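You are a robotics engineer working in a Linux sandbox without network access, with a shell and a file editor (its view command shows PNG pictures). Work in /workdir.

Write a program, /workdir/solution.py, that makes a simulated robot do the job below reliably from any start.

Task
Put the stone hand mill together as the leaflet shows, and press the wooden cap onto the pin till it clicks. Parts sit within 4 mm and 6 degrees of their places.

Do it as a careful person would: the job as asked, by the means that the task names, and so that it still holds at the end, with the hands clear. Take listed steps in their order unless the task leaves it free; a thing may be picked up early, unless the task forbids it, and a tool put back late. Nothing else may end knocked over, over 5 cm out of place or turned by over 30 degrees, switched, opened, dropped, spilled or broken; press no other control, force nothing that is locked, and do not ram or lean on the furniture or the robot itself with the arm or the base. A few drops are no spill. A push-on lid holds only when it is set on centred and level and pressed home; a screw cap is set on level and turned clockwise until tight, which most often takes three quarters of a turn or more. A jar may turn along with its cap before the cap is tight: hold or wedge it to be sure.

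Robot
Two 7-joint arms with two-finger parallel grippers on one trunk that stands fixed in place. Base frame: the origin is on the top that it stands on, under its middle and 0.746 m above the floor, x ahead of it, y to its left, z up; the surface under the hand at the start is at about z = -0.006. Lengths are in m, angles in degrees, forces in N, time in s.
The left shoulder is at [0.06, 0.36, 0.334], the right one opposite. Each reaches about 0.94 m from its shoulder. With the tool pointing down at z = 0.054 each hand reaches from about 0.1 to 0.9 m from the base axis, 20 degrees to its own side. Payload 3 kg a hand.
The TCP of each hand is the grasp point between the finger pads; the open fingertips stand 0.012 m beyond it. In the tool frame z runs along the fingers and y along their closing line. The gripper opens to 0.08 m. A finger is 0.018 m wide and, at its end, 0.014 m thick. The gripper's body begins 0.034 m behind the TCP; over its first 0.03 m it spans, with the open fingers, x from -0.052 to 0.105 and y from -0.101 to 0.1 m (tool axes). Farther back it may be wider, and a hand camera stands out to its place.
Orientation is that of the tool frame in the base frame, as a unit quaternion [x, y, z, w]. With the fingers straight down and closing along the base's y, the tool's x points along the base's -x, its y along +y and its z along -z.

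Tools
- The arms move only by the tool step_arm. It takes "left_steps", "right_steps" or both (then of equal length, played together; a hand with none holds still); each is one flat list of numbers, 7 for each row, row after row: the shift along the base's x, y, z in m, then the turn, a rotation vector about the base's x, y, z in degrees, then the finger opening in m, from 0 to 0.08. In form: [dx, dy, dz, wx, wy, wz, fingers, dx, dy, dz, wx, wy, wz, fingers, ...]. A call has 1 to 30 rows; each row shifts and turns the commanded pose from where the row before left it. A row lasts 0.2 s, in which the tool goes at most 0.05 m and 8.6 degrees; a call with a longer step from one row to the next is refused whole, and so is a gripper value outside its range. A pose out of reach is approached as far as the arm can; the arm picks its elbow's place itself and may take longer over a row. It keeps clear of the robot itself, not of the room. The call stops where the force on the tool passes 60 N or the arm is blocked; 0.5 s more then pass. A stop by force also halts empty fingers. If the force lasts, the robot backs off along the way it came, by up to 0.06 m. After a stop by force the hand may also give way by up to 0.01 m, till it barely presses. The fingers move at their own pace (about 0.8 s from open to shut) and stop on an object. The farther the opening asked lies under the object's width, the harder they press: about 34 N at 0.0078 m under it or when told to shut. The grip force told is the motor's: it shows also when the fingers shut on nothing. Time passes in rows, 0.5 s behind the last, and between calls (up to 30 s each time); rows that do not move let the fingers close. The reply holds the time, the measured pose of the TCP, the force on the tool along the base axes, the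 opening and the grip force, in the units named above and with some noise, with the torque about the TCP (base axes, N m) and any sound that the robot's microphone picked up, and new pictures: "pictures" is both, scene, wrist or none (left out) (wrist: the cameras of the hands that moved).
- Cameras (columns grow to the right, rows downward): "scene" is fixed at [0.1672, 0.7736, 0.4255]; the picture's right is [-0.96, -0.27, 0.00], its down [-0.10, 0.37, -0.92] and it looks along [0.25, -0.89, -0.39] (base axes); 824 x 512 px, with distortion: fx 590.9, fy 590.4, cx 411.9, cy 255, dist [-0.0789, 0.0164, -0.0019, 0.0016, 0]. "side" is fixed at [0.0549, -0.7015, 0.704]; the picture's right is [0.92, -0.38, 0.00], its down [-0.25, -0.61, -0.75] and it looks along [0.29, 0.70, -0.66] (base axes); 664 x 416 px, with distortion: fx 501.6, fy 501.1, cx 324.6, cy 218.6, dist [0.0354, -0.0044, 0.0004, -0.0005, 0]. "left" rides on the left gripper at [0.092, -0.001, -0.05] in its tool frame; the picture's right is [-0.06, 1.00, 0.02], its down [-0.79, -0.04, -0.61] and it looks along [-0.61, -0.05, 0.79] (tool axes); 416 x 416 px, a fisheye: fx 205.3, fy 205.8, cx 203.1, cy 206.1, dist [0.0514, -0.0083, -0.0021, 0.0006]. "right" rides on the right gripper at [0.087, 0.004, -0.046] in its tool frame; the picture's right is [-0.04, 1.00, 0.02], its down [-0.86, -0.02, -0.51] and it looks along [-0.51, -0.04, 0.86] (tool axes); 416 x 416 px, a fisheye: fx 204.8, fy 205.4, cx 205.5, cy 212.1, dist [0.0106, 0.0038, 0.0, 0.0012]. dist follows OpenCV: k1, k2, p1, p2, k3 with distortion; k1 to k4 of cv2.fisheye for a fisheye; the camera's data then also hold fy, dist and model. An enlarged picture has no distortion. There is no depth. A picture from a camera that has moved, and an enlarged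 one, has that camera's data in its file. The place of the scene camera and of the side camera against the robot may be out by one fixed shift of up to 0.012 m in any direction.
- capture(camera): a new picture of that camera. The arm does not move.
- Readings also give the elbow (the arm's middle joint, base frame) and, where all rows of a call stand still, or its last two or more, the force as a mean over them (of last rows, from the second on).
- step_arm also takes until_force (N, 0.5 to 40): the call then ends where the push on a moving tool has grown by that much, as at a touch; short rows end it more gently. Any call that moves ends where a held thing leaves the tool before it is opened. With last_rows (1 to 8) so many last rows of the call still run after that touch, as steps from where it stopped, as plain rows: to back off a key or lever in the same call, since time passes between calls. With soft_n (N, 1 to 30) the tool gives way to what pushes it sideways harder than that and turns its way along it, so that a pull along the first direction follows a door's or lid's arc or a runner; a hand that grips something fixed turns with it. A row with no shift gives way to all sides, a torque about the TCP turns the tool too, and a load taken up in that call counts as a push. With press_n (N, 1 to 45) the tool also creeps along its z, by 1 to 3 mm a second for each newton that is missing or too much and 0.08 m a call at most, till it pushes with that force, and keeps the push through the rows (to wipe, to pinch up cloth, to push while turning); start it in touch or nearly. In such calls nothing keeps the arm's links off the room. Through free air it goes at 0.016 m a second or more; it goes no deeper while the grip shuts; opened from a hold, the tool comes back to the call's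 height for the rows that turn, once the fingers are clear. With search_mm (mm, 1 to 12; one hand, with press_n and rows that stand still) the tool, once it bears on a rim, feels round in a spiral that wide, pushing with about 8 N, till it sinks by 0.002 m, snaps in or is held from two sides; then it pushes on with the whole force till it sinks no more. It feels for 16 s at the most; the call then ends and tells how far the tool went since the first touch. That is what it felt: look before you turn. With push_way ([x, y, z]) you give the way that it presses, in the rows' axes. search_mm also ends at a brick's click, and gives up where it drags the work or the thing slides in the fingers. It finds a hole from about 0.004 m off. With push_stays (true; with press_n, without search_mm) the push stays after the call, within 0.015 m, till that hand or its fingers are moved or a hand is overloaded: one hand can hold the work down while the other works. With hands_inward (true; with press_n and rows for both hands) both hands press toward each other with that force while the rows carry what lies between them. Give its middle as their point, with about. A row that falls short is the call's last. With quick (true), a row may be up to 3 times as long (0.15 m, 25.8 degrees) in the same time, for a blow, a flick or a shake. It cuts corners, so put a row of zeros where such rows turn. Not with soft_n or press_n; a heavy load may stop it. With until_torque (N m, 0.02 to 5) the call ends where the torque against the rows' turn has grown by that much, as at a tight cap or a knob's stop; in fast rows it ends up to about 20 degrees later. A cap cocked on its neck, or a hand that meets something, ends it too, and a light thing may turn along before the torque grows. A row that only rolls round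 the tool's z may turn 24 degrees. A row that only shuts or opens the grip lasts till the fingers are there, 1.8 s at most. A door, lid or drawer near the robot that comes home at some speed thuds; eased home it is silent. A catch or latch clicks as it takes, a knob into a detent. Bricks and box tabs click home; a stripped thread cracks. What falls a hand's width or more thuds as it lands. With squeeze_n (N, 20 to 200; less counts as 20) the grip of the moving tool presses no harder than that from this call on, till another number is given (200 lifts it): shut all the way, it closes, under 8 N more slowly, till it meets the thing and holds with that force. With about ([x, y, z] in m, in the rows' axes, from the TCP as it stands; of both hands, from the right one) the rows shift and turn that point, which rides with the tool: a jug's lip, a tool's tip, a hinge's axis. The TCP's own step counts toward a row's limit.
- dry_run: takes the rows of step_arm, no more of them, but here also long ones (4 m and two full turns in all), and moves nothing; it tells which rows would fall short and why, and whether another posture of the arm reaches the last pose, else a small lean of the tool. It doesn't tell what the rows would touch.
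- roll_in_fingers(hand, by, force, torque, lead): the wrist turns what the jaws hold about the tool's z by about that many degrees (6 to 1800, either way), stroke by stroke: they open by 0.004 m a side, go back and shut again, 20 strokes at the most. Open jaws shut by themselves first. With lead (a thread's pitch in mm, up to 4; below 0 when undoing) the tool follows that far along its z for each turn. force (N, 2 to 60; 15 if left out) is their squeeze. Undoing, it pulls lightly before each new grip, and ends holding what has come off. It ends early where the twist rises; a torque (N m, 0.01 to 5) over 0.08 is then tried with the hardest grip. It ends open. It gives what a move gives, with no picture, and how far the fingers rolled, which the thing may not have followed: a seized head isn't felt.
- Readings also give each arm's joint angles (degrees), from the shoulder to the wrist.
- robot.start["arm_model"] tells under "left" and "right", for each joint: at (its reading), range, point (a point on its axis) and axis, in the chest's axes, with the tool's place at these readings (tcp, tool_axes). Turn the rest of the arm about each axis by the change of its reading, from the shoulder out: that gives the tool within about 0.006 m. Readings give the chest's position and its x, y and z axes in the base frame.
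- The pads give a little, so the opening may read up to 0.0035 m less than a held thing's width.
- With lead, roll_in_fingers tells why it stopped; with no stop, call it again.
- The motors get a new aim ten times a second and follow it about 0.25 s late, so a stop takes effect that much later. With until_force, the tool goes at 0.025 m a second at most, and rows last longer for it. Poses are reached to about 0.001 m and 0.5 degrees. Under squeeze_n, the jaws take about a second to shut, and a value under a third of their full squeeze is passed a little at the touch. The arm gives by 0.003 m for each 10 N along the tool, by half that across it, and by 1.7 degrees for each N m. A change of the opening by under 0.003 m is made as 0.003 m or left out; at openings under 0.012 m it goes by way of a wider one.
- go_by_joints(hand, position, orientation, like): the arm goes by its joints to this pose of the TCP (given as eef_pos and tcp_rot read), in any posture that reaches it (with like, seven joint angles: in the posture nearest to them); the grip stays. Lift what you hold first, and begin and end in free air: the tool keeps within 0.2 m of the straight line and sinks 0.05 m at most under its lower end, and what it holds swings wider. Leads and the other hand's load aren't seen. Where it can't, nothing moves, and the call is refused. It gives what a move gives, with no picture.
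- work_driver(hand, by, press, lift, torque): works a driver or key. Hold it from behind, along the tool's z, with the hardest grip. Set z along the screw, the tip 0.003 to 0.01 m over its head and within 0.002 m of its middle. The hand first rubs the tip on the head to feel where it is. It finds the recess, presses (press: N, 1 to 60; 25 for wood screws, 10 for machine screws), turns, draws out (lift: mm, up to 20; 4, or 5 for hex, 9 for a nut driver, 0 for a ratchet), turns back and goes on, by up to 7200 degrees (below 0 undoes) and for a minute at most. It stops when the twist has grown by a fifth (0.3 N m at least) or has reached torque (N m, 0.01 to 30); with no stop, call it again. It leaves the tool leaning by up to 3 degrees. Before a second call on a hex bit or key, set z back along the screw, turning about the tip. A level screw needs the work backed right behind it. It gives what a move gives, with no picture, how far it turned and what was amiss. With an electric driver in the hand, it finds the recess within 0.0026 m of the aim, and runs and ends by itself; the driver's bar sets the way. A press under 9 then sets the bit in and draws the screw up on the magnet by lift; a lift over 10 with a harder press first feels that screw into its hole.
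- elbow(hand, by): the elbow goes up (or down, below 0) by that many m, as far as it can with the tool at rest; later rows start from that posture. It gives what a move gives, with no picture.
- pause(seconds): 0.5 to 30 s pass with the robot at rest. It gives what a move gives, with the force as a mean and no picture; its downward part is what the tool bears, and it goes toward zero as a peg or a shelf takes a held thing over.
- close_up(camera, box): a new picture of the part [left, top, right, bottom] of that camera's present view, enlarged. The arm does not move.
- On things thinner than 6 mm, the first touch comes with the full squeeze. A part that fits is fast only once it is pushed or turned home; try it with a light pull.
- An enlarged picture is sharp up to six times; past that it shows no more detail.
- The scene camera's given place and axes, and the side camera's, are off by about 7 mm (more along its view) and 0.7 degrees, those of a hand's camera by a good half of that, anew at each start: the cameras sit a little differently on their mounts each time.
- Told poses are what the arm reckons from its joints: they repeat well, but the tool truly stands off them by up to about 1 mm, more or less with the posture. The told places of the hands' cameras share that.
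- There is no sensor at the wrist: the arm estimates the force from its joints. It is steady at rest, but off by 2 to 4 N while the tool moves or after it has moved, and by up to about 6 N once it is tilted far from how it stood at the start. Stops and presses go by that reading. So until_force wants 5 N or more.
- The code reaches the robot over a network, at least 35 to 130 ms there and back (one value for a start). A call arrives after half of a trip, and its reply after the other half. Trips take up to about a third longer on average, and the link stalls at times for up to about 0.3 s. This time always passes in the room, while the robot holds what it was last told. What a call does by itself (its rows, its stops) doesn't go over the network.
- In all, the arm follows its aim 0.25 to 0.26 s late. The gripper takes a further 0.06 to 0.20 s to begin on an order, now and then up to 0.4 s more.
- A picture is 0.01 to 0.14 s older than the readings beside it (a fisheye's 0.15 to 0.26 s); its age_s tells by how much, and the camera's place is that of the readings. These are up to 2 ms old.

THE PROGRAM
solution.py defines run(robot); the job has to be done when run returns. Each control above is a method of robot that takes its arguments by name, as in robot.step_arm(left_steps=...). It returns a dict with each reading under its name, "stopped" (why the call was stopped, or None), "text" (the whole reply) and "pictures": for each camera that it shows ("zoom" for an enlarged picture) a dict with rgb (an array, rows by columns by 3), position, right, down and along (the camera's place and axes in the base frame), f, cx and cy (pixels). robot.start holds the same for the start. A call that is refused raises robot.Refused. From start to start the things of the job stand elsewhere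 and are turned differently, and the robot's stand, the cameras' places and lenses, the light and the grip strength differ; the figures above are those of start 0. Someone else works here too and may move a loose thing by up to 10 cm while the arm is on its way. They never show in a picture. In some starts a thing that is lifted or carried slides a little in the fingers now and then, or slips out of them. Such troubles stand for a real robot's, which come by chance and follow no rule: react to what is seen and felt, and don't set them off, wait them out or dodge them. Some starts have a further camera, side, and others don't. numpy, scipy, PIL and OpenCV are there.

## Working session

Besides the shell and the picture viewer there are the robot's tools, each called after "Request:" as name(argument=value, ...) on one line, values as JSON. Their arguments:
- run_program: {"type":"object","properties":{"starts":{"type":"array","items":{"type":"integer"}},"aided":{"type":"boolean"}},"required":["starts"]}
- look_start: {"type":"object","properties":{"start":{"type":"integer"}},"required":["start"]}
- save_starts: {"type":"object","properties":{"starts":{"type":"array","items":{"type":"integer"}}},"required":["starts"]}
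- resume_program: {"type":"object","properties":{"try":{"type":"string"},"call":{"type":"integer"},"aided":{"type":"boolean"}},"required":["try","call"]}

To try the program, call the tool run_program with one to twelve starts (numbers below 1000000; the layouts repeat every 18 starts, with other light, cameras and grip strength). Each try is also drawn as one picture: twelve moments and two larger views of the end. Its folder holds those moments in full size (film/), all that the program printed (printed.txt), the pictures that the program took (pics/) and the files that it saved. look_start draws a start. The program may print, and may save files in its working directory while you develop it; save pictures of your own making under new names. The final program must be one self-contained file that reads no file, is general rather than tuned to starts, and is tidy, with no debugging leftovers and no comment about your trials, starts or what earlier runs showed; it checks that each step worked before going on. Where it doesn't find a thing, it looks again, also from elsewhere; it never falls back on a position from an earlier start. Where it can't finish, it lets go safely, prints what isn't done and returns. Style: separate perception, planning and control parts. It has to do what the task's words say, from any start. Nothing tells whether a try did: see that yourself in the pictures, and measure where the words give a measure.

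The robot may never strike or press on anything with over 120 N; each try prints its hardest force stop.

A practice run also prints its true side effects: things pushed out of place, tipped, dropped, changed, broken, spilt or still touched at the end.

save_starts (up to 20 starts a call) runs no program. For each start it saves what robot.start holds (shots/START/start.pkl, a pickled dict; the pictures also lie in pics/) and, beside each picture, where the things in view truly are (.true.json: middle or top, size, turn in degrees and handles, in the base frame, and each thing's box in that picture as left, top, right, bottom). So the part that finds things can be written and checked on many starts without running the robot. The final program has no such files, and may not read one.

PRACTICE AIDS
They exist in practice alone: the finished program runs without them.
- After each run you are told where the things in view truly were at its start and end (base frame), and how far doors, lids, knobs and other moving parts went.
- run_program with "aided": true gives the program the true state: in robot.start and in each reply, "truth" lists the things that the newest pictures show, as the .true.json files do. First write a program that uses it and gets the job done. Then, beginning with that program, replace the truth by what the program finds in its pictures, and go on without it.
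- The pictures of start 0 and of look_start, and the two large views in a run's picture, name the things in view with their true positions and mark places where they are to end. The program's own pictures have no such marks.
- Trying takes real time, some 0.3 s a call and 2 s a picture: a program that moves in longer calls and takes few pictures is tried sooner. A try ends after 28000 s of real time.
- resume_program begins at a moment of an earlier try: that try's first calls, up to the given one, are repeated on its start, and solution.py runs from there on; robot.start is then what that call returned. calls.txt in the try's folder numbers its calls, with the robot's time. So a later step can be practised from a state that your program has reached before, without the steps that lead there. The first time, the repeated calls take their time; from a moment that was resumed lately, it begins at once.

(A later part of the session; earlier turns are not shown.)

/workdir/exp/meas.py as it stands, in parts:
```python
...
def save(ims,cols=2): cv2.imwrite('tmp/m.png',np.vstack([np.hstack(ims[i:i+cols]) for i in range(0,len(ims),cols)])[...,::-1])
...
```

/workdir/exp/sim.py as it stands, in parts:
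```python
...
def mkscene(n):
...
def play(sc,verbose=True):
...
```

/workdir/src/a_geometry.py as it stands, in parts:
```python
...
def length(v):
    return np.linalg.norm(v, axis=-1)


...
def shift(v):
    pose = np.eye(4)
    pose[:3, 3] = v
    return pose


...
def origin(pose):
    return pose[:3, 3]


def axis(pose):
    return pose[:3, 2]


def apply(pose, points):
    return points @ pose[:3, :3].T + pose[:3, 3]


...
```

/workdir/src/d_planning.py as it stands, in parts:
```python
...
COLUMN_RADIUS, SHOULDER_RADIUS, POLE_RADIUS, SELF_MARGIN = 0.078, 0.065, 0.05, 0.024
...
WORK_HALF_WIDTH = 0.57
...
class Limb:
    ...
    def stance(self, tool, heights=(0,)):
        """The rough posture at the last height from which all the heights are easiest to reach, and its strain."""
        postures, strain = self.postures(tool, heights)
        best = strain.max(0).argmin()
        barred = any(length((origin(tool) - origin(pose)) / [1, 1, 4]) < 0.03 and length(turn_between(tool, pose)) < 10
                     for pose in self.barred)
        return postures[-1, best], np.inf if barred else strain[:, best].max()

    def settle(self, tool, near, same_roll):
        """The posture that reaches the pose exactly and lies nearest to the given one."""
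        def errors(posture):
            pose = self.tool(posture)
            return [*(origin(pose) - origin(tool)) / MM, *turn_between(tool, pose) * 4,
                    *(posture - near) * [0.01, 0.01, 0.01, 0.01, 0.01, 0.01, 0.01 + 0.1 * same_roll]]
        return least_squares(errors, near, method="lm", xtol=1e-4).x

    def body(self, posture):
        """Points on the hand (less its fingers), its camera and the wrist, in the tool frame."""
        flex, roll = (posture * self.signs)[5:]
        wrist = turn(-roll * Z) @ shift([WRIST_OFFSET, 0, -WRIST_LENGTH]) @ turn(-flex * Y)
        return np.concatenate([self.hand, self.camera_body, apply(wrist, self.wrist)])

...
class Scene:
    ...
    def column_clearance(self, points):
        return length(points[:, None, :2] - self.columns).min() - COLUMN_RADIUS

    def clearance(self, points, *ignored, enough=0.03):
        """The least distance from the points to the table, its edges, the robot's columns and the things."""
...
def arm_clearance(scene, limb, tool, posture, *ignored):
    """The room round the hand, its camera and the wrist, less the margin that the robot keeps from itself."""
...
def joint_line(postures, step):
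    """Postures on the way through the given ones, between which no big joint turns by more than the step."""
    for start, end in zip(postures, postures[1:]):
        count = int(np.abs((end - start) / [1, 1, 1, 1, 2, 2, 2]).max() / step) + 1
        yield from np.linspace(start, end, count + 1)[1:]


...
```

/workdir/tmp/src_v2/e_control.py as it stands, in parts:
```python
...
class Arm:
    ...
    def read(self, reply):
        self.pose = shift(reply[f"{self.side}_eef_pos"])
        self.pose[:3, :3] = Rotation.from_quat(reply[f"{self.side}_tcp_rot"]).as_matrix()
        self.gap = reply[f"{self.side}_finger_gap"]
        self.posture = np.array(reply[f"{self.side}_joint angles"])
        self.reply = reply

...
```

```bash
cd /workdir && cat src/a_geometry.py
```

```text
"""Assemble the stone hand mill: pin, upper stone, bridge, cap (pressed till it clicks), handle.

Geometry:   poses, and the shapes of the parts and of the hand.
Perception: finds those shapes in the hand cameras' pictures and calibrates the cameras.
Planning:   chooses viewpoints, grips and routes that keep clear of everything.
Control:    drives the arms and carries out the steps, checking each one.

Poses are 4 x 4 matrices in the base frame, in metres. Shapes are written in millimetres
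for a mill of nominal size; the size of the mill at hand is measured on its base.
"""
import heapq
import itertools
import re
from dataclasses import dataclass, replace
from functools import cached_property, lru_cache

import cv2
import numpy as np
from scipy.optimize import least_squares
from scipy.spatial.transform import Rotation

# ======================================================================================
# Geometry
# ======================================================================================

MM = 0.001
X, Y, Z = np.eye(3)


def unit(v):
    return v / np.maximum(np.linalg.norm(v, axis=-1, keepdims=True), 1e-12)


def length(v):
    return np.linalg.norm(v, axis=-1)


def dot(a, b):
    return (a * b).sum(-1, keepdims=True)


def shift(v):
    pose = np.eye(4)
    pose[:3, 3] = v
    return pose


def turn(degrees):
    """The pose that turns by a rotation vector."""
    pose = np.eye(4)
    pose[:3, :3] = cv2.Rodrigues(np.radians(np.asarray(degrees, float)))[0]
    return pose


def turn_about(point, degrees):
    return shift(point) @ turn(degrees) @ shift(-point)


def inverse(pose):
    return np.linalg.inv(pose)


def origin(pose):
    return pose[:3, 3]


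def axis(pose):
    return pose[:3, 2]


def apply(pose, points):
    return points @ pose[:3, :3].T + pose[:3, 3]


def to_local(pose, points):
    return (points - pose[:3, 3]) @ pose[:3, :3]


def turn_between(start, end):
    return Rotation.from_matrix(end[:3, :3] @ start[:3, :3].T).as_rotvec(degrees=True)


def blend(start, end, part):
    """The pose that lies this part of the way from start to end."""
    turned = turn_about(origin(start), part * turn_between(start, end)) @ start
    return shift(part * (origin(end) - origin(start))) @ turned


def angle_between(a, b):
    return np.degrees(np.arccos(np.clip(unit(a) @ unit(b), -1, 1)))


def swing(a, b):
    """The shortest rotation vector that takes direction a to direction b."""
    normal = np.cross(a, b)
    if length(normal) < 1e-9:
        normal = np.cross(a, Y if abs(a[1]) < 0.9 else X)
    return unit(normal) * angle_between(a, b)


def heading(v):
    return np.degrees(np.arctan2(v[1], v[0]))


def wrap(degrees):
    return (degrees + 180) % 360 - 180


FINGERS_DOWN = turn(180 * Y)


def lattice(xs, ys, zs):
    return np.array(list(itertools.product(xs, ys, zs)), float)


def span_of(half, step):
    return np.linspace(-half, half, 2 * round(half / step) + 1)


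def box_distance(points, low, high):
    outside = np.maximum(low - points, points - high)
    return length(np.maximum(outside, 0)) + np.minimum(outside.max(-1), 0)


def box_surface(low, high, spacing):
    points = lattice(*(np.linspace(a, b, int(np.ceil((b - a) / spacing)) + 1) for a, b in zip(low, high)))
    return points[box_distance(points, low, high) > -1e-9]


def straight_edge(start, end, normal_a, normal_b, spacing):
    """Edge samples: each is a point, a tangent and the normals of the two faces."""
    start, end = np.array(start, float), np.array(end, float)
    count = max(2, round(length(end - start) / spacing))
    return np.array([[start + (end - start) * (i + 0.5) / count, unit(end - start), normal_a, normal_b]
                     for i in range(count)])


def round_edge(centre, radius, normal_a, normal_b, spacing):
    """Edge samples on a level circle; the normals are given as (outward, upward)."""
    count = max(16, round(2 * np.pi * radius / spacing))
    angles = np.arange(count) * 2 * np.pi / count
    out = np.outer(np.cos(angles), X) + np.outer(np.sin(angles), Y)
    return np.stack([centre + radius * out, np.cross(Z, out),
                     normal_a[0] * out + normal_a[1] * Z, normal_b[0] * out + normal_b[1] * Z], 1)


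def ring(centre, radius):
    return round_edge(centre, radius, (0, 1), (0, 1), radius / 4)[:, 0]


class Shape:
    """A solid that stands on its origin, with z up. Sharp edges show even inside its outline."""

    def __init__(self, radius, height):
        self.radius, self.height = radius, height
        self.edges, self.sharp = np.zeros((0, 4, 3)), np.zeros(0, bool)

    def add_edge(self, samples, sharp=True):
        self.edges = np.concatenate([self.edges, samples])
        self.sharp = np.concatenate([self.sharp, np.full(len(samples), sharp)])

    def outline(self, eye):
        """Points and tangents of the lines that face the eye."""
        facing = np.einsum("nij,nj->ni", self.edges[:, 2:], eye - self.edges[:, 0]) > 0
        shown = (facing[:, 0] != facing[:, 1]) | (self.sharp & facing[:, 0])
        return self.edges[shown, 0], self.edges[shown, 1]

    @cached_property
    def core(self):
        """Points spread through the solid."""
        across = np.linspace(-self.radius, self.radius, 17)
        points = lattice(across, across, np.linspace(0.05, 0.95, 8) * self.height)
        return points[self.distance(points) < 0]


class Block(Shape):
    def __init__(self, size, spacing, bore=0.0):
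        super().__init__(np.hypot(size[0], size[1]) / 2, size[2])
        self.low = np.array([-size[0] / 2, -size[1] / 2, 0])
        self.high, self.bore = self.low + size, bore
        self.surface = box_surface(self.low, self.high, 2 * spacing)
        for i, a, b in itertools.product(range(3), (-1, 1), (-1, 1)):
            along, first, second = np.roll(np.eye(3), -i, 0)
            middle = (self.low + self.high + (a * first + b * second) * size) / 2
            half = along * size / 2
            self.add_edge(straight_edge(middle - half, middle + half, a * first, b * second, spacing), False)
        if bore:
            self.add_edge(round_edge(0 * Z, bore, (0, -1), (0, -1), spacing / 2))
            self.add_edge(round_edge(size[2] * Z, bore, (0, 1), (0, 1), spacing / 2))

    def distance(self, points):
        solid = box_distance(points, self.low, self.high)
        return np.maximum(solid, self.bore - length(points[..., :2])) if self.bore else solid


class Turned(Shape):
    """A solid of revolution. Its profile of (radius, height) corners runs up the outer side."""

    def __init__(self, profile, spacing, sharp=()):
        self.corners = np.array(profile, float)
        super().__init__(*self.corners.max(0))
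        self.sides = np.roll(self.corners, -1, 0) - self.corners
        normals = unit(self.sides)[:, ::-1] * [1, -1]
        flanks = []
        for i, (corner, side) in enumerate(zip(self.corners, self.sides)):
            if corner[0] > 0:
                ring_spacing = min(spacing, max(corner[0] / 8, 1.0))
                self.add_edge(round_edge(corner[1] * Z, corner[0], normals[i - 1], normals[i], ring_spacing),
                              i in sharp)
            if side[1] > 0:
                count = max(1, round(length(side) / spacing))
                flanks += [[*(corner + side * (k + 0.5) / count), *normals[i]] for k in range(count)]
        self.flanks = np.array(flanks)
        rings = [*self.corners[self.corners[:, 0] > 0], *self.flanks[::3, :2]]
        self.surface = np.concatenate([round_edge(z * Z, r, (0, 1), (0, 1), 5.0)[:, 0] for r, z in rings])

    def outline(self, eye):
        points, tangents = ([part] for part in super().outline(eye))
        r, z, outward, upward = self.flanks.T
        cosine = (r * outward - upward * (eye[2] - z)) / (outward * max(np.hypot(*eye[:2]), 1e-6))
        grazed = np.abs(cosine) < 1
        r, z, outward, upward = self.flanks[grazed].T
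        for sign in (-1, 1):
            angle = np.arctan2(eye[1], eye[0]) + sign * np.arccos(cosine[grazed])
            c, s = np.cos(angle), np.sin(angle)
            points.append(np.array([r * c, r * s, z]).T)
            tangents.append(np.array([-upward * c, -upward * s, outward]).T)
        return np.concatenate(points), np.concatenate(tangents)

    def distance(self, points):
        r = np.hypot(points[..., 0], points[..., 1])[..., None] - self.corners[:, 0]
        z = points[..., 2:] - self.corners[:, 1]
        dr, dz = self.sides.T
        along = np.clip((r * dr + z * dz) / (dr * dr + dz * dz), 0, 1)
        on_axis = (self.corners[:, 0] == 0) & (dr == 0)
        gap = np.hypot(r - along * dr, z - along * dz)[..., ~on_axis].min(-1)
        crossed = ((z < 0) != (z < dz)) & ((r * dz < z * dr) == (dz > 0)) & ~on_axis
        return np.where(crossed.sum(-1) % 2, -gap, gap)


STONE_RADIUS, STONE_HEIGHT, EYE_RADIUS = 69.9, 30.0, 22.8
SLOT_HALF_LENGTH, SLOT_HALF_WIDTH, SLOT_DEPTH = 42.9, 10.9, 10.0
HANDLE_OFFSET, HANDLE_HOLE_RADIUS, TENON_LENGTH = 50.0, 8.5, 24.3
TRAY_FLOOR, BORE_FLOOR, BED_HEIGHT, BOSS_HEIGHT = 12.0, 34.0, 52.0, 58.0
PIN_SHOULDER, PIN_LENGTH = 56.6, 65.6
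BRIDGE_SIZE = (82.3, 19.7, 17.7)
BOARD_SIZE = (180.0, 180.0, 10.0)


class Runner(Turned):
    """The upper stone: its slot runs along x and its handle hole lies on +y."""

    def __init__(self):
        r, h, eye = STONE_RADIUS, STONE_HEIGHT, EYE_RADIUS
        super().__init__([(eye, 0), (r - 0.8, 0), (r, 2), (r, h - 4.4), (r - 4.4, h), (eye + 2, h), (eye, h - 2.4)],
                         4.0, sharp=(3, 4, 6))
        self.slot_low = np.array([-SLOT_HALF_LENGTH, -SLOT_HALF_WIDTH, h - SLOT_DEPTH])
        self.slot_high = np.array([SLOT_HALF_LENGTH, SLOT_HALF_WIDTH, 2 * h])
        kept = box_distance(self.edges[:, 0], self.slot_low, self.slot_high) > 0
        self.edges, self.sharp = self.edges[kept], self.sharp[kept]
        for a, b in itertools.product((-1, 1), repeat=2):
            corner = (a * SLOT_HALF_LENGTH, b * SLOT_HALF_WIDTH, h)
            self.add_edge(straight_edge((a * eye, corner[1], h), corner, Z, Z, 1.2))
            self.add_edge(straight_edge((corner[0], 0, h), corner, Z, Z, 1.2))
        self.add_edge(round_edge(HANDLE_OFFSET * Y + h * Z, HANDLE_HOLE_RADIUS, (0, 1), (0, 1), 0.9))

    def distance(self, points):
        slot = box_distance(points, self.slot_low, self.slot_high)
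        hole = np.hypot(points[..., 0], points[..., 1] - HANDLE_OFFSET) - HANDLE_HOLE_RADIUS
        return np.maximum(super().distance(points), -np.minimum(slot, hole))


class Rack(Block):
    """The board that carries two sockets."""

    def __init__(self):
        super().__init__(BOARD_SIZE, 6.0)
        self.socket = Turned([(8.4, 0), (15, 0), (15, 14), (8.4, 14)], 3.0)
        self.places = np.array([[-45, 45, BOARD_SIZE[2]], [45, 45, BOARD_SIZE[2]]])
        for place, (radius, height) in itertools.product(self.places, self.socket.corners[2:]):
            self.add_edge(round_edge(place + height * Z, radius, (0, 1), (0, 1), 3.0))

    def distance(self, points):
        sockets = [self.socket.distance(points - place) for place in self.places]
        return np.min([super().distance(points), *sockets], 0)


class Easel(Shape):
    """The leaflet on its stand: its foot runs along y and it leans back toward +x."""

    def __init__(self, width=420.0, slope=300.0, lean=np.radians(30), depth=193.0):
        super().__init__(np.hypot(width / 2, depth), slope * np.cos(lean) + 5)
        top, half = slope * np.array([np.sin(lean), 0, np.cos(lean)]), width / 2 * Y
        self.normal = np.array([-np.cos(lean), 0, np.sin(lean)])
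        self.low, self.high = -half, half + depth * X + self.height * Z
        self.surface = np.array([-half, half, top - half, top + half])
        for start, end in ((-half, half), (top - half, top + half), (-half, top - half), (half, top + half)):
            self.add_edge(straight_edge(start + 3 * Z, end + 3 * Z, self.normal, -self.normal, 8.0))

    def distance(self, points):
        return np.maximum(box_distance(points, self.low, self.high), points @ self.normal)


SHAPES = {
    "base": Turned([(0, 0), (94.4, 0), (105, 28), (99, 28), (94, TRAY_FLOOR), (STONE_RADIUS, TRAY_FLOOR),
                    (STONE_RADIUS, BED_HEIGHT - 2), (STONE_RADIUS - 2, BED_HEIGHT), (22.2, BED_HEIGHT),
                    (18, BOSS_HEIGHT), (8.4, BOSS_HEIGHT), (7.5, BOSS_HEIGHT - 1), (7.5, BORE_FLOOR),
                    (0, BORE_FLOOR)], 5.0, sharp=(2, 3, 5, 7, 9, 10, 11)),
    "stone": Runner(),
    "pin": Turned([(0, 0), (6, 0), (7, 1), (7, 28), (5, 30), (5, PIN_SHOULDER - 0.5), (4, PIN_SHOULDER),
                   (4, PIN_LENGTH - 1.3), (2.8, PIN_LENGTH), (0, PIN_LENGTH)], 1.2, sharp=(3, 4, 5, 7)),
    "bridge": Block(BRIDGE_SIZE, 2.0, bore=5.9),
    "cap": Turned([(0, 0), (12.5, 0), (13, 2), (13, 14), (11, 19), (6.2, 22), (0, 22)], 1.0),
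    "handle": Turned([(0, 0), (7.9, 0), (7.9, TENON_LENGTH), (10.6, TENON_LENGTH), (11.9, 38), (13.4, 70),
                      (12, 86), (9.5, 89.4), (4.7, 92), (0, 92)], 1.5),
    "board": Block(BOARD_SIZE, 6.0),
    "rack": Rack(),
    "leaflet": Easel(),
}


@dataclass(frozen=True, eq=False)
class Thing:
    """A shape at a pose; score tells how well the pictures bear it out, from 0 to 1."""
    kind: str
    pose: np.ndarray
    scale: float = 1.0
    score: float = 0.0

    @property
    def shape(self):
        return SHAPES[self.kind]

    @property
    def mm(self):
        return self.scale * MM

    @property
    def middle(self):
        return self.on_axis(self.shape.height / 2)

    @property
    def extent(self):
        return np.hypot(self.shape.radius, self.shape.height / 2) * self.mm

    @property
    def tilt(self):
        return angle_between(axis(self.pose), Z)

    def on_axis(self, height):
        return apply(self.pose, height * self.mm * Z)

    def at(self, pose):
        return replace(self, pose=pose)

    def moved(self, motion):
        return self.at(motion @ self.pose)

    def surface(self):
        return apply(self.pose, self.shape.surface * self.mm)

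    def distance(self, points):
        return self.shape.distance(to_local(self.pose, points) / self.mm) * self.mm

    def outline(self, eye):
        points, tangents = self.shape.outline(to_local(self.pose, eye) / self.mm)
        return apply(self.pose, points * self.mm), tangents @ self.pose[:3, :3].T

    def overlap(self, others):
        """The share of the thing that lies inside the others."""
        core = apply(self.pose, self.shape.core * self.mm)
        return sum(np.mean(other.distance(core) < -MM) for other in others)

    def set_down(self, spot):
        """The thing in the same attitude, resting with its middle over spot."""
        foot = np.array([*self.middle[:2], self.surface()[:, 2].min()])
        return self.moved(shift(spot - foot))


FINGERTIP, PAD_WIDTH, WIDE_OPEN = 12 * MM, 18 * MM, 80 * MM


def finger_boxes(gap):
    """The fingers in the tool frame, as boxes (frame, low corner, high corner)."""
    boxes = []
    for side in (0, 180):
        pad = turn(side * Z) @ shift(gap / 2 * Y)
        shank = pad @ shift(np.array([0, 12, -5]) * MM) @ turn(30 * X)
        boxes += [(pad, (-9, 0, -5.5), (9, 15, 12)), (shank, (-10, -4, -22), (10, 4, 0)),
                  (pad, (-10.5, 12, -36), (10.5, 27, -23))]
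    return [(frame, np.array(low) * MM, np.array(high) * MM) for frame, low, high in boxes]


PALM_BOX = (np.eye(4), np.array([-23, -103, -112]) * MM, np.array([23, 103, -34]) * MM)


@lru_cache(maxsize=None)
def finger_points(gap):
    return np.concatenate([apply(frame, box_surface(low, high, 4.5 * MM))
                           for frame, low, high in finger_boxes(gap)])


def points_on(*boxes):
    """Points on boxes that are given as (low corner, high corner, spacing), in millimetres."""
    return np.concatenate([box_surface(np.array(low), np.array(high), step) for low, high, step in boxes]) * MM


def hand_points():
    """Points on the palm, its plug and the flange, in the tool frame."""
    return points_on((PALM_BOX[1] / MM, PALM_BOX[2] / MM, 11), ((-53, -19, -88), (-28, 19, -48), 11),
                     ((-48, -85, -165), (48, 85, -112), 25), ((-50, -50, -290), (50, 50, -165), 25))


def wrist_points():
    """Points on the wrist and the forearm; the wrist's hinge runs along y and the forearm comes from -z."""
    drum = [ring(y * Z, radius) for y, radius in ((-60, 20), (-35, 48), (20, 52), (75, 52), (105, 40), (125, 15))]
    strut = [ring(80 * Y - z * Z, 35) for z in (60, 120)]
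    return np.concatenate([apply(turn(-90 * X), np.concatenate(drum)), *strut])[::2] * MM


def camera_points(camera):
    return points_on((camera / MM - (14, 16, 30), camera / MM + (24, 16, 6), 10), ((23, -7, -100), (85, 7, -68), 14))
```

```bash
cd /workdir && cat exp/k8.py; echo ------; cat exp/sim.py; echo -----; cat exp/par.sh; echo ----; cat build.sh; echo ---; cat exp/trace.py; echo ---; diff tmp/src_v2/d_planning.py src/d_planning.py; diff tmp/src_v2/a_geometry.py src/a_geometry.py
```

```text
exec(open('exp/sim.py').read().split("if __name__")[0])
_nm=next_move
def next_move(sc,limbs,t):
    t0=time.time(); p=_nm(sc,limbs,t)
    if t.kind==KIND and p:
        l=limbs[p.side]; f=lambda T:f"{np.round(origin(T)*1e3).astype(int)} ax{np.round(axis(T),1)} q{np.round(l.stance(T,WAY_DOWN)[0]).astype(int)} s{l.stance(T,WAY_DOWN)[1]:.1f}"
        print(p.side[0],f"c{p.cost:.0f} g{p.grip.cost:.0f}",f(p.grip.tool),'->',f(p.end),f'{time.time()-t0:.0f}s')
    return p
for n,KIND in eval(sys.argv[1]): print(n,play(mkscene(n))[1],flush=True)
------
exec(open('exp/off.py').read())
model,chest,_=pickle.load(open('runs/019_start11/q.pkl','rb'))
S0=pickle.load(open('shots/0/start.pkl','rb'))
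def mklimbs():
    L={}
    for s in ('right','left'):
        cam=HandCamera(S0['pictures'][s],shift(S0[s+'_eef_pos'])@FINGERS_DOWN)
        L[s]=Limb(np.add(chest,model[s]['point'][0]),model[s],cam)
    return L
limbs=mklimbs()
def at_mid(kind,R,s,c): t=Thing(kind,R,s); return t.moved(shift(np.array(c)-t.middle))
def mkscene(n):
    T={k.split()[-1] if 'board' not in k else k.split()[0]:v for k,v in {**truth((n+18)%36),**truth(n)}.items()}
    b=T['base']; s=b['size'][0]/0.21; sc=Scene([l.shoulder for l in limbs.values()],b['centre'][1]); sc.table=tz=b['foot_top_z'][0]; sc.scale=s
    foot=lambda v:np.array([*v['centre'][:2],tz]); yaw=lambda v,d=0:turn((v['yaw']+d)*Z)
    sc.add(Thing('base',shift(foot(b)),s),Thing('leaflet',shift(foot(T['leaflet']))@yaw(T['leaflet'],90)@shift(-0.0965*X)))
    if 'beech' in T: sc.add(Thing('rack',shift(foot(T['beech']))@yaw(T['beech']),s))
    if 'square' in T: sc.add(Thing('board',shift(foot(T['square']))@yaw(T['square']),T['square']['size'][0]/0.18))
    for k,name in (('stone','millstone'),('pin','pin'),('cap','cap'),('handle','handle'),('bridge','bridge')):
        v=T[name]; t=v['tilt']; opts=[yaw(v)]
        if t>3: opts=[yaw(v)@turn(sg*t*(X if k=='bridge' and t>16 else Y)) for sg in (1,-1)]
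        c=[at_mid(k,R,s,v['centre']) for R in opts]
        c=min(c,key=lambda x:-min(o.distance(x.surface()).min() for o in sc.others()))
        c=c.moved(shift(max(tz-c.surface()[:,2].min(),0)*Z)); sc.add(c)
    return sc
def descend(limb,q,tool,h):
    """min-norm IK down from h above tool"""
    for z in np.linspace(h,0,6): q=limb.settle(shift(z*Z)@tool,q,False)
    return q
def swivel(limb,q):
    q=q*limb.signs; return np.degrees(np.arcsin((turn(q[0]*Z)@turn(q[1]*Y)@turn(q[2]*Z))[2,1]))
def play(sc,verbose=True):
    out=[]; ok=True
    for kind in SEATS:
        [x.barred.clear() for x in limbs.values()]; txt=kind[:3]; t0=time.time()
        for step in range(9):
            thing=sc.things[kind]; p=next_move(sc,limbs,thing)
            if p is None: txt+=' NONE'; ok=False; break
            l=limbs[p.side]; q=l.settle(shift([0.44,np.clip(l.shoulder[1],sc.midline-0.42,sc.midline+0.42),0.58])@FINGERS_DOWN,np.array([0,-28,0,110,0,98,0.]),True)
            end=p.end; f=finger_points(round(p.grip.opening,3))
            a=crossing(sc,l,q,p.grip.tool,f)
            if a is None: l.barred.append(p.grip.tool); txt+=' x1'; continue
            q=descend(l,a[-1],p.grip.tool,l.tool(a[-1])[2,3]-p.grip.tool[2,3]); del sc.things[kind]
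            b=crossing(sc,l,q,end,np.concatenate([f,to_local(p.grip.tool,thing.surface())])); sc.add(thing)
            if b is None: l.barred.append(end); txt+=' x2'; continue
            q2=descend(l,b[-1],end,l.tool(b[-1])[2,3]-end[2,3])
            txt+=f" {p.side[0]}{p.cost:.0f}"
            la,lb=angle_between(axis(p.grip.tool),-Z),angle_between(axis(end),-Z)
            if la+lb>1: txt+=f"({la:.0f}>{lb:.0f})"
            for x in (q,q2):
                if abs(swivel(l,x))>10 or abs(x[4])>100 or x[3]>170 or not -200<x[6]<110 or x[5]<-28: txt+=f"[sw{swivel(l,x):.0f} q{x[2]:.0f},{x[3]:.0f},{x[4]:.0f},{x[5]:.0f},{x[6]:.0f}]"
            sc.add(p.goal)
            if p.final: break
        if p and p.final: sc.add(p.goal.moved(shift(-STROKES[kind].short*thing.mm*Z)))
        else: sc.add(thing.at(sc.seat(kind))); ok=False
        out.append(txt+(f" {time.time()-t0:.0f}s" if time.time()-t0>4 else ''))
    return ok,' | '.join(out)
if __name__=='__main__' and len(sys.argv)>1:
    for n in eval(sys.argv[1]): print(n,play(mkscene(n))[1],flush=True)
-----
#!/bin/bash
# par.sh script listA listB
export OMP_NUM_THREADS=1 OPENBLAS_NUM_THREADS=1; cd /workdir
(timeout 570 python3 $1 "$2" > tmp/o1.txt 2>&1 &  timeout 570 python3 $1 "$3" > tmp/o2.txt 2>&1; wait); cat tmp/o1.txt tmp/o2.txt
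----
#!/bin/bash
# build.sh            -> final solution.py
# build.sh dev [x.py] -> with logging hook (and an experiment's run())
cd /workdir
python3 - "$@" <<'PY'
import sys,glob
parts=[open(f).read().strip('\n') for f in sorted(glob.glob('src/*.py'))]
s='\n\n\n'.join(parts)+'\n'
if len(sys.argv)>1:
    for f in sys.argv[2:]: s+=open(f).read()
    s+=open('exp/hook.py').read()
open('solution.py','w').write(s)
compile(s,'solution.py','exec')
print(s.count('\n'),'lines')
PY
---


# ---- dev trace ----
import re as _re, time as _time
np.set_printoptions(suppress=True, linewidth=200, precision=1)
_T = open('trace.txt', 'w')
_CLK = [0, 0]
def _say(*a): print(f'[{_CLK[0]:.0f}s c{_CLK[1]} p{len(_LOG) - 1}]', *a, file=_T, flush=True)
def _d(t):
    if isinstance(t, Thing): return f"{t.kind}({t.middle * 1e3} y{heading(t.pose[:3, 0]):.0f} t{t.tilt:.1f} q{t.score:.2f})"
    if isinstance(t, Plan): return f"Plan({t.side} cost {t.cost:.1f} grip {t.grip.cost:.1f} lean {angle_between(axis(t.grip.tool), -Z):.0f}>{angle_between(axis(t.end), -Z):.0f} {'final' if t.final else 'stage'} -> {_d(t.goal)})"
    if isinstance(t, Arm): return t.side
    if isinstance(t, list) and t and isinstance(t[0], Thing): return ' '.join(_d(x) for x in t)
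    if isinstance(t, (str, bool, np.bool_, float, type(None))): return str(t)
    return '.'
def _wrap(owner, name, before=False):
    f = owner[name] if isinstance(owner, dict) else getattr(owner, name)
    def g(*a, **k):
        if before: _say('>', name, *[x for x in map(_d, a) if x != '.'])
        t0 = _time.process_time(); r = f(*a, **k)
        if not before and not any(fr.name == 'identify' for fr in _tb.extract_stack()):
            _say(' ', name, _d(r), f'{_time.process_time() - t0:.1f}s')
            for x in a:
                for v in (x if isinstance(x, list) else [x]):
                    if isinstance(v, View) and isinstance(r, Thing): _LOG[v.index].setdefault('fits', []).append((r.kind, r.pose, r.scale, r.score))
        return r
    if isinstance(owner, dict): owner[name] = g
    else: setattr(owner, name, g)
for _n in ('identify', 'refine', 'candidates', 'measure_base', 'find_board', 'find_held', 'track'):
    if _n in globals(): _wrap(globals(), _n)
for _c in (Scout, Fitter):
    for _n in list(vars(_c)):
        if _n in ('workable', 'choose'): _wrap(_c, _n)
        elif not _n.startswith('_') and _n not in ('aim', 'go', 'way_in', 'close_views', 'confirm', 'check_load', 'inspect'): _wrap(_c, _n, True)
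_order = Arm.order
def _p(self, control, goal, **o):
    start = origin(self.command).copy(); t0 = self.reply['clock']
    try: _order(self, control, goal, **o)
    except self.robot.Refused as e: _say('!! refused', e); raise
    finally:
        r = self.reply; _CLK[0] = r['clock']; like = o.get('like')
        o = {k: v for k, v in o.items() if k in ('until_force', 'press_n', 'search_mm')}
        extra = ' '.join(l for l in r['text'].split('\n') if not l.startswith(('left', 'right', 'chest', 'clock', 'truth', 'stops so')))
        asked = (start if goal is None else origin(goal)) - start; err = origin(self.pose) - start - asked
        q = self.posture * self.limb.signs; sw = np.degrees(np.arcsin((turn(q[0] * Z) @ turn(q[1] * Y) @ turn(q[2] * Z))[2, 1]))
        if like: o = f'J {r["clock"] - t0:.1f}s dq {np.abs(self.posture - like).max():.0f} {np.round(self.posture).astype(int)}'
        _say('   ', self.side[0], o or '', 'ask', asked * 1e3, 'err', err * 1e3, 'z', round(self.pose[2, 3] * 1e3, 1), 'F', np.array(r[self.side + '_wrist_force']), 'gap', round(self.gap * 1e3, 1), f'SWIVEL {sw:.0f}' if abs(sw) > 18 else '', extra.replace('the force on the tool changed by as much as was asked', 'force').split('; the commanded')[0][:230])
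Arm.order = _p
_look = Arm.look
def _l(self, *a):
    v = _look(self, *a); _LOG[v.index]['arm_pose'] = self.pose; return v
Arm.look = _l
_ci = Crew.__init__
class _Counting:
    def __init__(s, r): s._r = r; s.q = {}
    def __getattr__(s, n):
        x = getattr(s._r, n)
        if n in ('start', 'Refused'): return x
        def g(**k):
            _CLK[1] += 1; r = x(**k)
            if n == 'dry_run' and 'fall short' in r['text']: _say('    dry:', r['text'][:5], r['text'].split('(', 1)[1][:110].replace('\n', ' '), s.q.get(r['text'].split()[0]))
            for sd in ('left', 'right'):
                if sd + '_joint angles' in r: s.q[sd] = np.round(r[sd + '_joint angles']).astype(int).tolist()
            return r
        return g
Crew.__init__ = lambda self, robot: _ci(self, _Counting(robot))
Trouble.__init__ = lambda self, m: (_say('!!', m), Exception.__init__(self, m))[1]
---
6c6
< COLUMN_RADIUS, POLE_RADIUS, SELF_MARGIN = 0.078, 0.05, 0.024
---
> COLUMN_RADIUS, SHOULDER_RADIUS, POLE_RADIUS, SELF_MARGIN = 0.078, 0.065, 0.05, 0.024
63,64c63,64
<         self.hand, self.camera_body = hand_points(), camera_points(origin(camera.told_mount))
<         self.wrist = points_on(((-50, -60, -50), (50, 130, 50), 35))
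---
>         self.hand, self.wrist = hand_points(), wrist_points() * [1, self.signs[0], 1]
>         self.camera_body = camera_points(origin(camera.told_mount))
124c124,125
<         wrist = turn(-posture[6] * self.signs[6] * Z) @ shift([WRIST_OFFSET, 0, -WRIST_LENGTH])
---
>         flex, roll = (posture * self.signs)[5:]
>         wrist = turn(-roll * Z) @ shift([WRIST_OFFSET, 0, -WRIST_LENGTH]) @ turn(-flex * Y)
220,221c221,226
<     return min(scene.clearance(apply(tool, limb.body(posture)), *ignored),
<                scene.column_clearance(apply(tool, limb.hand)) - SELF_MARGIN)
---
>     """The room round the hand, its camera and the wrist, less the margin that the robot keeps from itself."""
>     body = apply(tool, limb.body(posture))
>     other_shoulder = limb.shoulder * [1, -1, 1] + np.outer([-1, 0, 1], SHOULDER_RADIUS * Y)
>     to_robot = min(scene.column_clearance(apply(tool, limb.hand)),
>                    length(body[:, None] - other_shoulder).min() - SHOULDER_RADIUS)
>     return min(scene.clearance(body, *ignored), to_robot - SELF_MARGIN)
413a414,420
> def wrist_points():
>     """Points on the wrist and the forearm; the wrist's hinge runs along y and the forearm comes from -z."""
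>     drum = [ring(y * Z, radius) for y, radius in ((-60, 20), (-35, 48), (20, 52), (75, 52), (105, 40), (125, 15))]
>     strut = [ring(80 * Y - z * Z, 35) for z in (60, 120)]
>     return np.concatenate([apply(turn(-90 * X), np.concatenate(drum)), *strut])[::2] * MM
> 
> 
```

```bash
cd /workdir && cat > exp/k9.py <<'EOF'
exec(open('exp/sim.py').read().split("if __name__")[0])
_cr=crossing
def parts(scene,limb,posture,carried):
    tool=limb.tool(posture); body=apply(tool,limb.body(posture))
    osh=limb.shoulder*[1,-1,1]+np.outer([-1,0,1],SHOULDER_RADIUS*Y)
    points=np.concatenate([limb.hand, limb.camera_body, carried])
    d=dict(colH=scene.column_clearance(apply(tool,limb.hand))-SELF_MARGIN, osh=length(body[:,None]-osh).min()-SHOULDER_RADIUS-SELF_MARGIN,
      col=scene.column_clearance(body), pole=length(body[:,:2]).min()-POLE_RADIUS, far=scene.far_edge-body[:,0].max(), side=WORK_HALF_WIDTH-np.abs(body[:,1]-scene.midline).max(),
      things=scene.clearance(body), car=scene.clearance(apply(tool,carried)), h=apply(tool, points)[:, 2].min() - scene.free_height + 0.022)
    k=min(d,key=d.get); return k,round(d[k]*1e3)
def crossing(scene,limb,posture,goal,carried,sink=0.0):
    r=_cr(scene,limb,posture,goal,carried,sink)
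    if r is None:
        start, points = limb.tool(posture), np.concatenate([limb.hand, limb.camera_body, carried])
        print('  FAIL',np.sign(limb.shoulder[1]),np.round(origin(start)*1e3),np.round(origin(goal)*1e3),np.round(axis(goal),2))
        for floor in scene.free_height + np.arange(0, 0.25, 0.075):
            up, down = (max(floor - apply(pose, points)[:, 2].min(), 0) for pose in (start, goal))
            rough, strain = limb.stance(goal, np.linspace(-sink, down, 3))
            if strain == np.inf or arm_clearance(scene, limb, goal, rough) < 0:
                print('     break',round(down,3),strain,arm_clearance(scene, limb, goal, rough)); break
            first = limb.settle(shift(up * Z) @ start, posture, False)
            last = limb.settle(shift(down * Z) @ goal, rough, True)
            L=[parts(scene,limb,q,carried) for q in joint_line([first,last],3)]
            print('     ',round(down,3),parts(scene,limb,first,carried),parts(scene,limb,last,carried),min(L,key=lambda x:x[1]),np.argmin([x[1] for x in L]),len(L),np.round(first).astype(int),np.round(last).astype(int))
    return r
for n in eval(sys.argv[1]): print(n,play(mkscene(n))[1],flush=True)
EOF
exp/par.sh exp/k9.py "[24]" "[2,4,13]" | cut -c1-220 | head -90
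```

```text
  FAIL -1.0 [313. 160.  58.] [161.  15.  10.] [-0.05 -0.72 -0.69]
     break 0.125 0.06028249741633846 -0.0012687847496207563
  FAIL 1.0 [440. 360. 580.] [ 161. -154.   15.] [-0.13 -0.14 -0.98]
     break 0.116 0.9329082802201911 -0.012265086387038347
  FAIL 1.0 [440. 360. 580.] [ 161. -154.   15.] [-0.13 -0.14 -0.98]
     break 0.116 0.7742285803964557 -0.012116694691440458
24 pin l1 | sto r0 | bri r20(33>33) r13(44>46) r0 x2 r15(44>46) x1 x1 r9(33>33) 75s | cap l6(22>22) | han r0
  FAIL 1.0 [440. 360. 580.] [ 180. -175.   10.] [ 0.  0. -1.]
     break 0.119 0.19700097158291519 -0.001796956248564907
  FAIL 1.0 [440. 360. 580.] [ 180. -175.    8.] [ 0.  0. -1.]
     break 0.121 0.2609834643783696 -0.002702042137630735
  FAIL 1.0 [440. 360. 580.] [ 180. -175.   10.] [ 0.  0. -1.]
     break 0.119 0.40309330439435603 -0.0033112302424674472
  FAIL 1.0 [440. 360. 580.] [ 180. -175.   10.] [ 0.  0. -1.]
     break 0.119 0.4206392677740705 -0.0033112302424674264
  FAIL 1.0 [440. 360. 580.] [ 180. -175.   10.] [ 0.  0. -1.]
     break 0.119 0.6707419828352048 -0.0017969562485648793
  FAIL 1.0 [440. 360. 580.] [ 180. -175.   10.] [ 0.  0. -1.]
     break 0.119 0.3251146419407406 -0.003616892850831638
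  FAIL 1.0 [440. 360. 580.] [ 180. -175.    8.] [ 0.  0. -1.]
     break 0.121 0.6909608443263129 -0.003315010837638681
  FAIL 1.0 [440. 360. 580.] [ 180. -175.   10.] [ 0.  0. -1.]
     break 0.119 0.5211340699589507 -0.0006083078738049474
2 pin l0 | sto r2 | bri l2 | cap x1 x1 x1 x1 x1 x1 x1 x1 l2(11>11) 7s | han l2(11>11)
  FAIL 1.0 [440. 360. 580.] [142. -74.  20.] [-0.29  0.24 -0.93]
     break 0.111 0.2441389275262606 -0.001412557958493335
  FAIL -1.0 [151. -82.  21.] [272. 110.  89.] [-0.03 -0.05 -1.  ]
      0.05 ('pole', 15) ('h', 22) ('pole', 10) 0 13 [ 93 -21 -22 171 -31  37 -42] [ 60  14   5 132  -2  37   7]
      0.125 ('pole', 15) ('things', 30) ('pole', 7) 5 14 [ 94 -36 -20 168 -26  55 -46] [ 59   5   6 130   0  47   6]
      0.2 ('col', 14) ('things', 30) ('pole', 0) 6 15 [ 94 -44 -16 161 -22  70 -49] [ 67  -1  -2 126   0  58   5]
      0.275 ('col', 13) ('things', 30) ('pole', -4) 6 15 [ 95 -47 -13 152 -19  82 -51] [ 71  -5  -5 119   0  69   6]
  FAIL 1.0 [440. 360. 580.] [167. -95.  21.] [-0.15  0.12 -0.98]
     break 0.109 0.10286293887368836 -0.009202075633633212
4 pin r1(11>11) | sto r3 | bri x1 x2 x1 r5(11>3) r3 20s | cap l2(11>11) | han l4(22>22)
  FAIL 1.0 [440. 360. 580.] [ 132. -237.   10.] [-0.1  -0.36 -0.93]
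     break 0.122 1.5041138869427773 -0.010197538240544389
13 pin l0 | sto r1 | bri l3 | cap x1 r14(44>44) 11s | han l1
```

```bash
cd /workdir && ls runs | tail -20; ls runs/027_start24 runs/027_start24/film
```

```text
021_start20
021_start21
021_start23
022_start21
022_start22
022_start23
022_start25
022_start28
022_start31
023_start23
024_start23
025_start23
026_start23
027_start24
027_start27
027_start28
027_start30
027_start31
027_start35
028_start24
runs/027_start24:
calls.txt
film
film.png
log.pkl
pics
printed.txt
solution.py
trace.txt

runs/027_start24/film:
00_0s.png
01_34s.png
02_59s.png
03_109s.png
04_163s.png
05_240s.png
06_298s.png
07_431s.png
08_607s.png
09_790s.png
10_878s.png
11_975s.png
```

View /workdir/runs/027_start24/film.png

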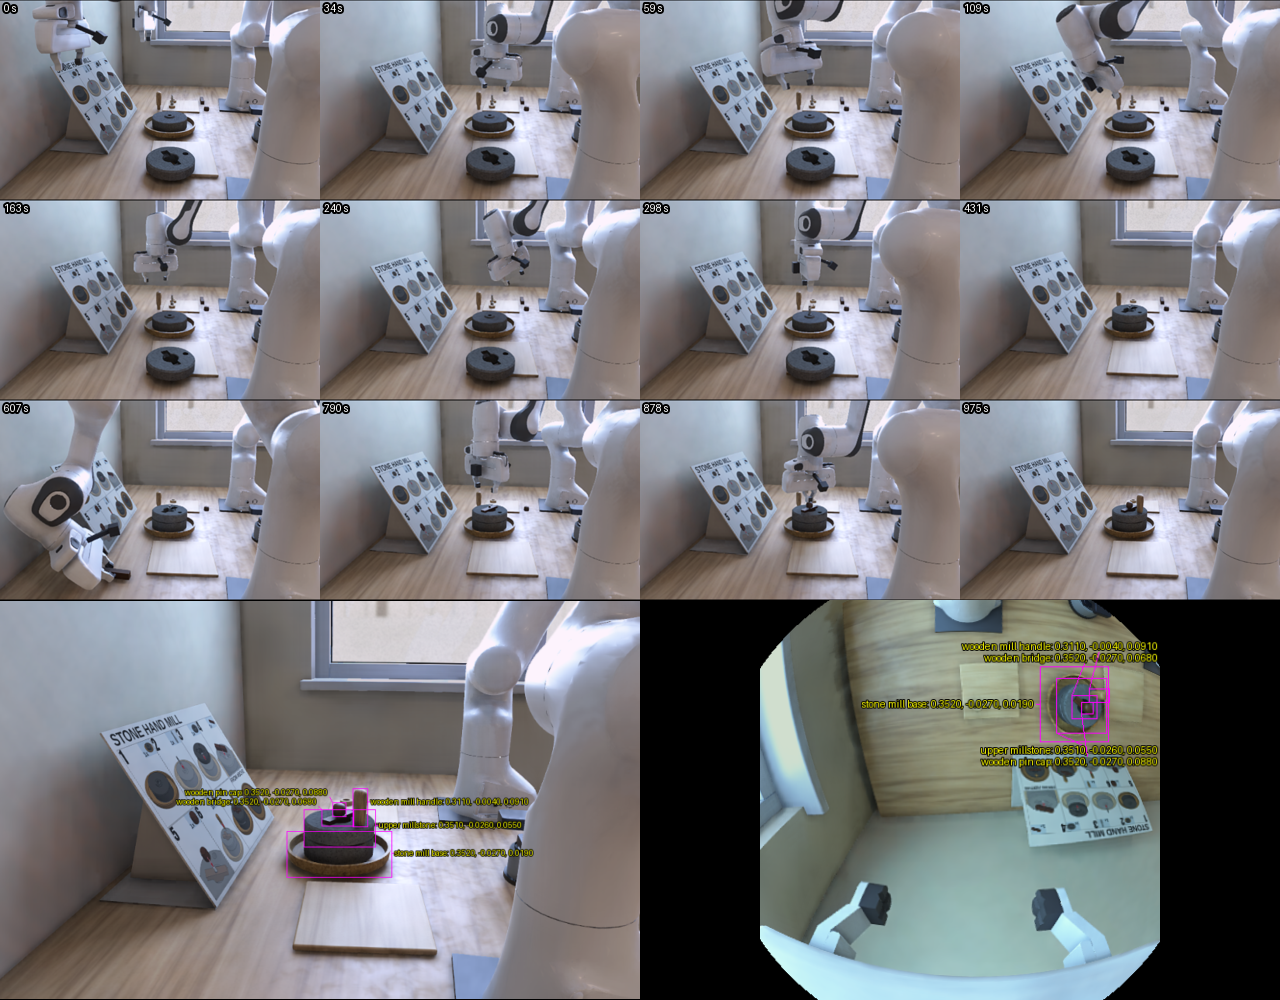

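```bash
cd /workdir && ls start0/pics; python3 -c "
from PIL import Image
import glob
fs=[f for f in sorted(glob.glob('shots/*/pics/*side*.png'))][:4]
print(fs)
im=Image.new('RGB',(1328,832))
for i,f in enumerate(fs): im.paste(Image.open(f).convert('RGB').resize((664,416)),((i%2)*664,(i//2)*416))
im.save('tmp/m.png')"
```

```text
000_left.json
000_left.png
000_right.json
000_right.png
000_scene.json
000_scene.png
000_side.json
000_side.png
['shots/0/pics/000_side.png', 'shots/1/pics/000_side.png', 'shots/10/pics/000_side.png', 'shots/11/pics/000_side.png']
```

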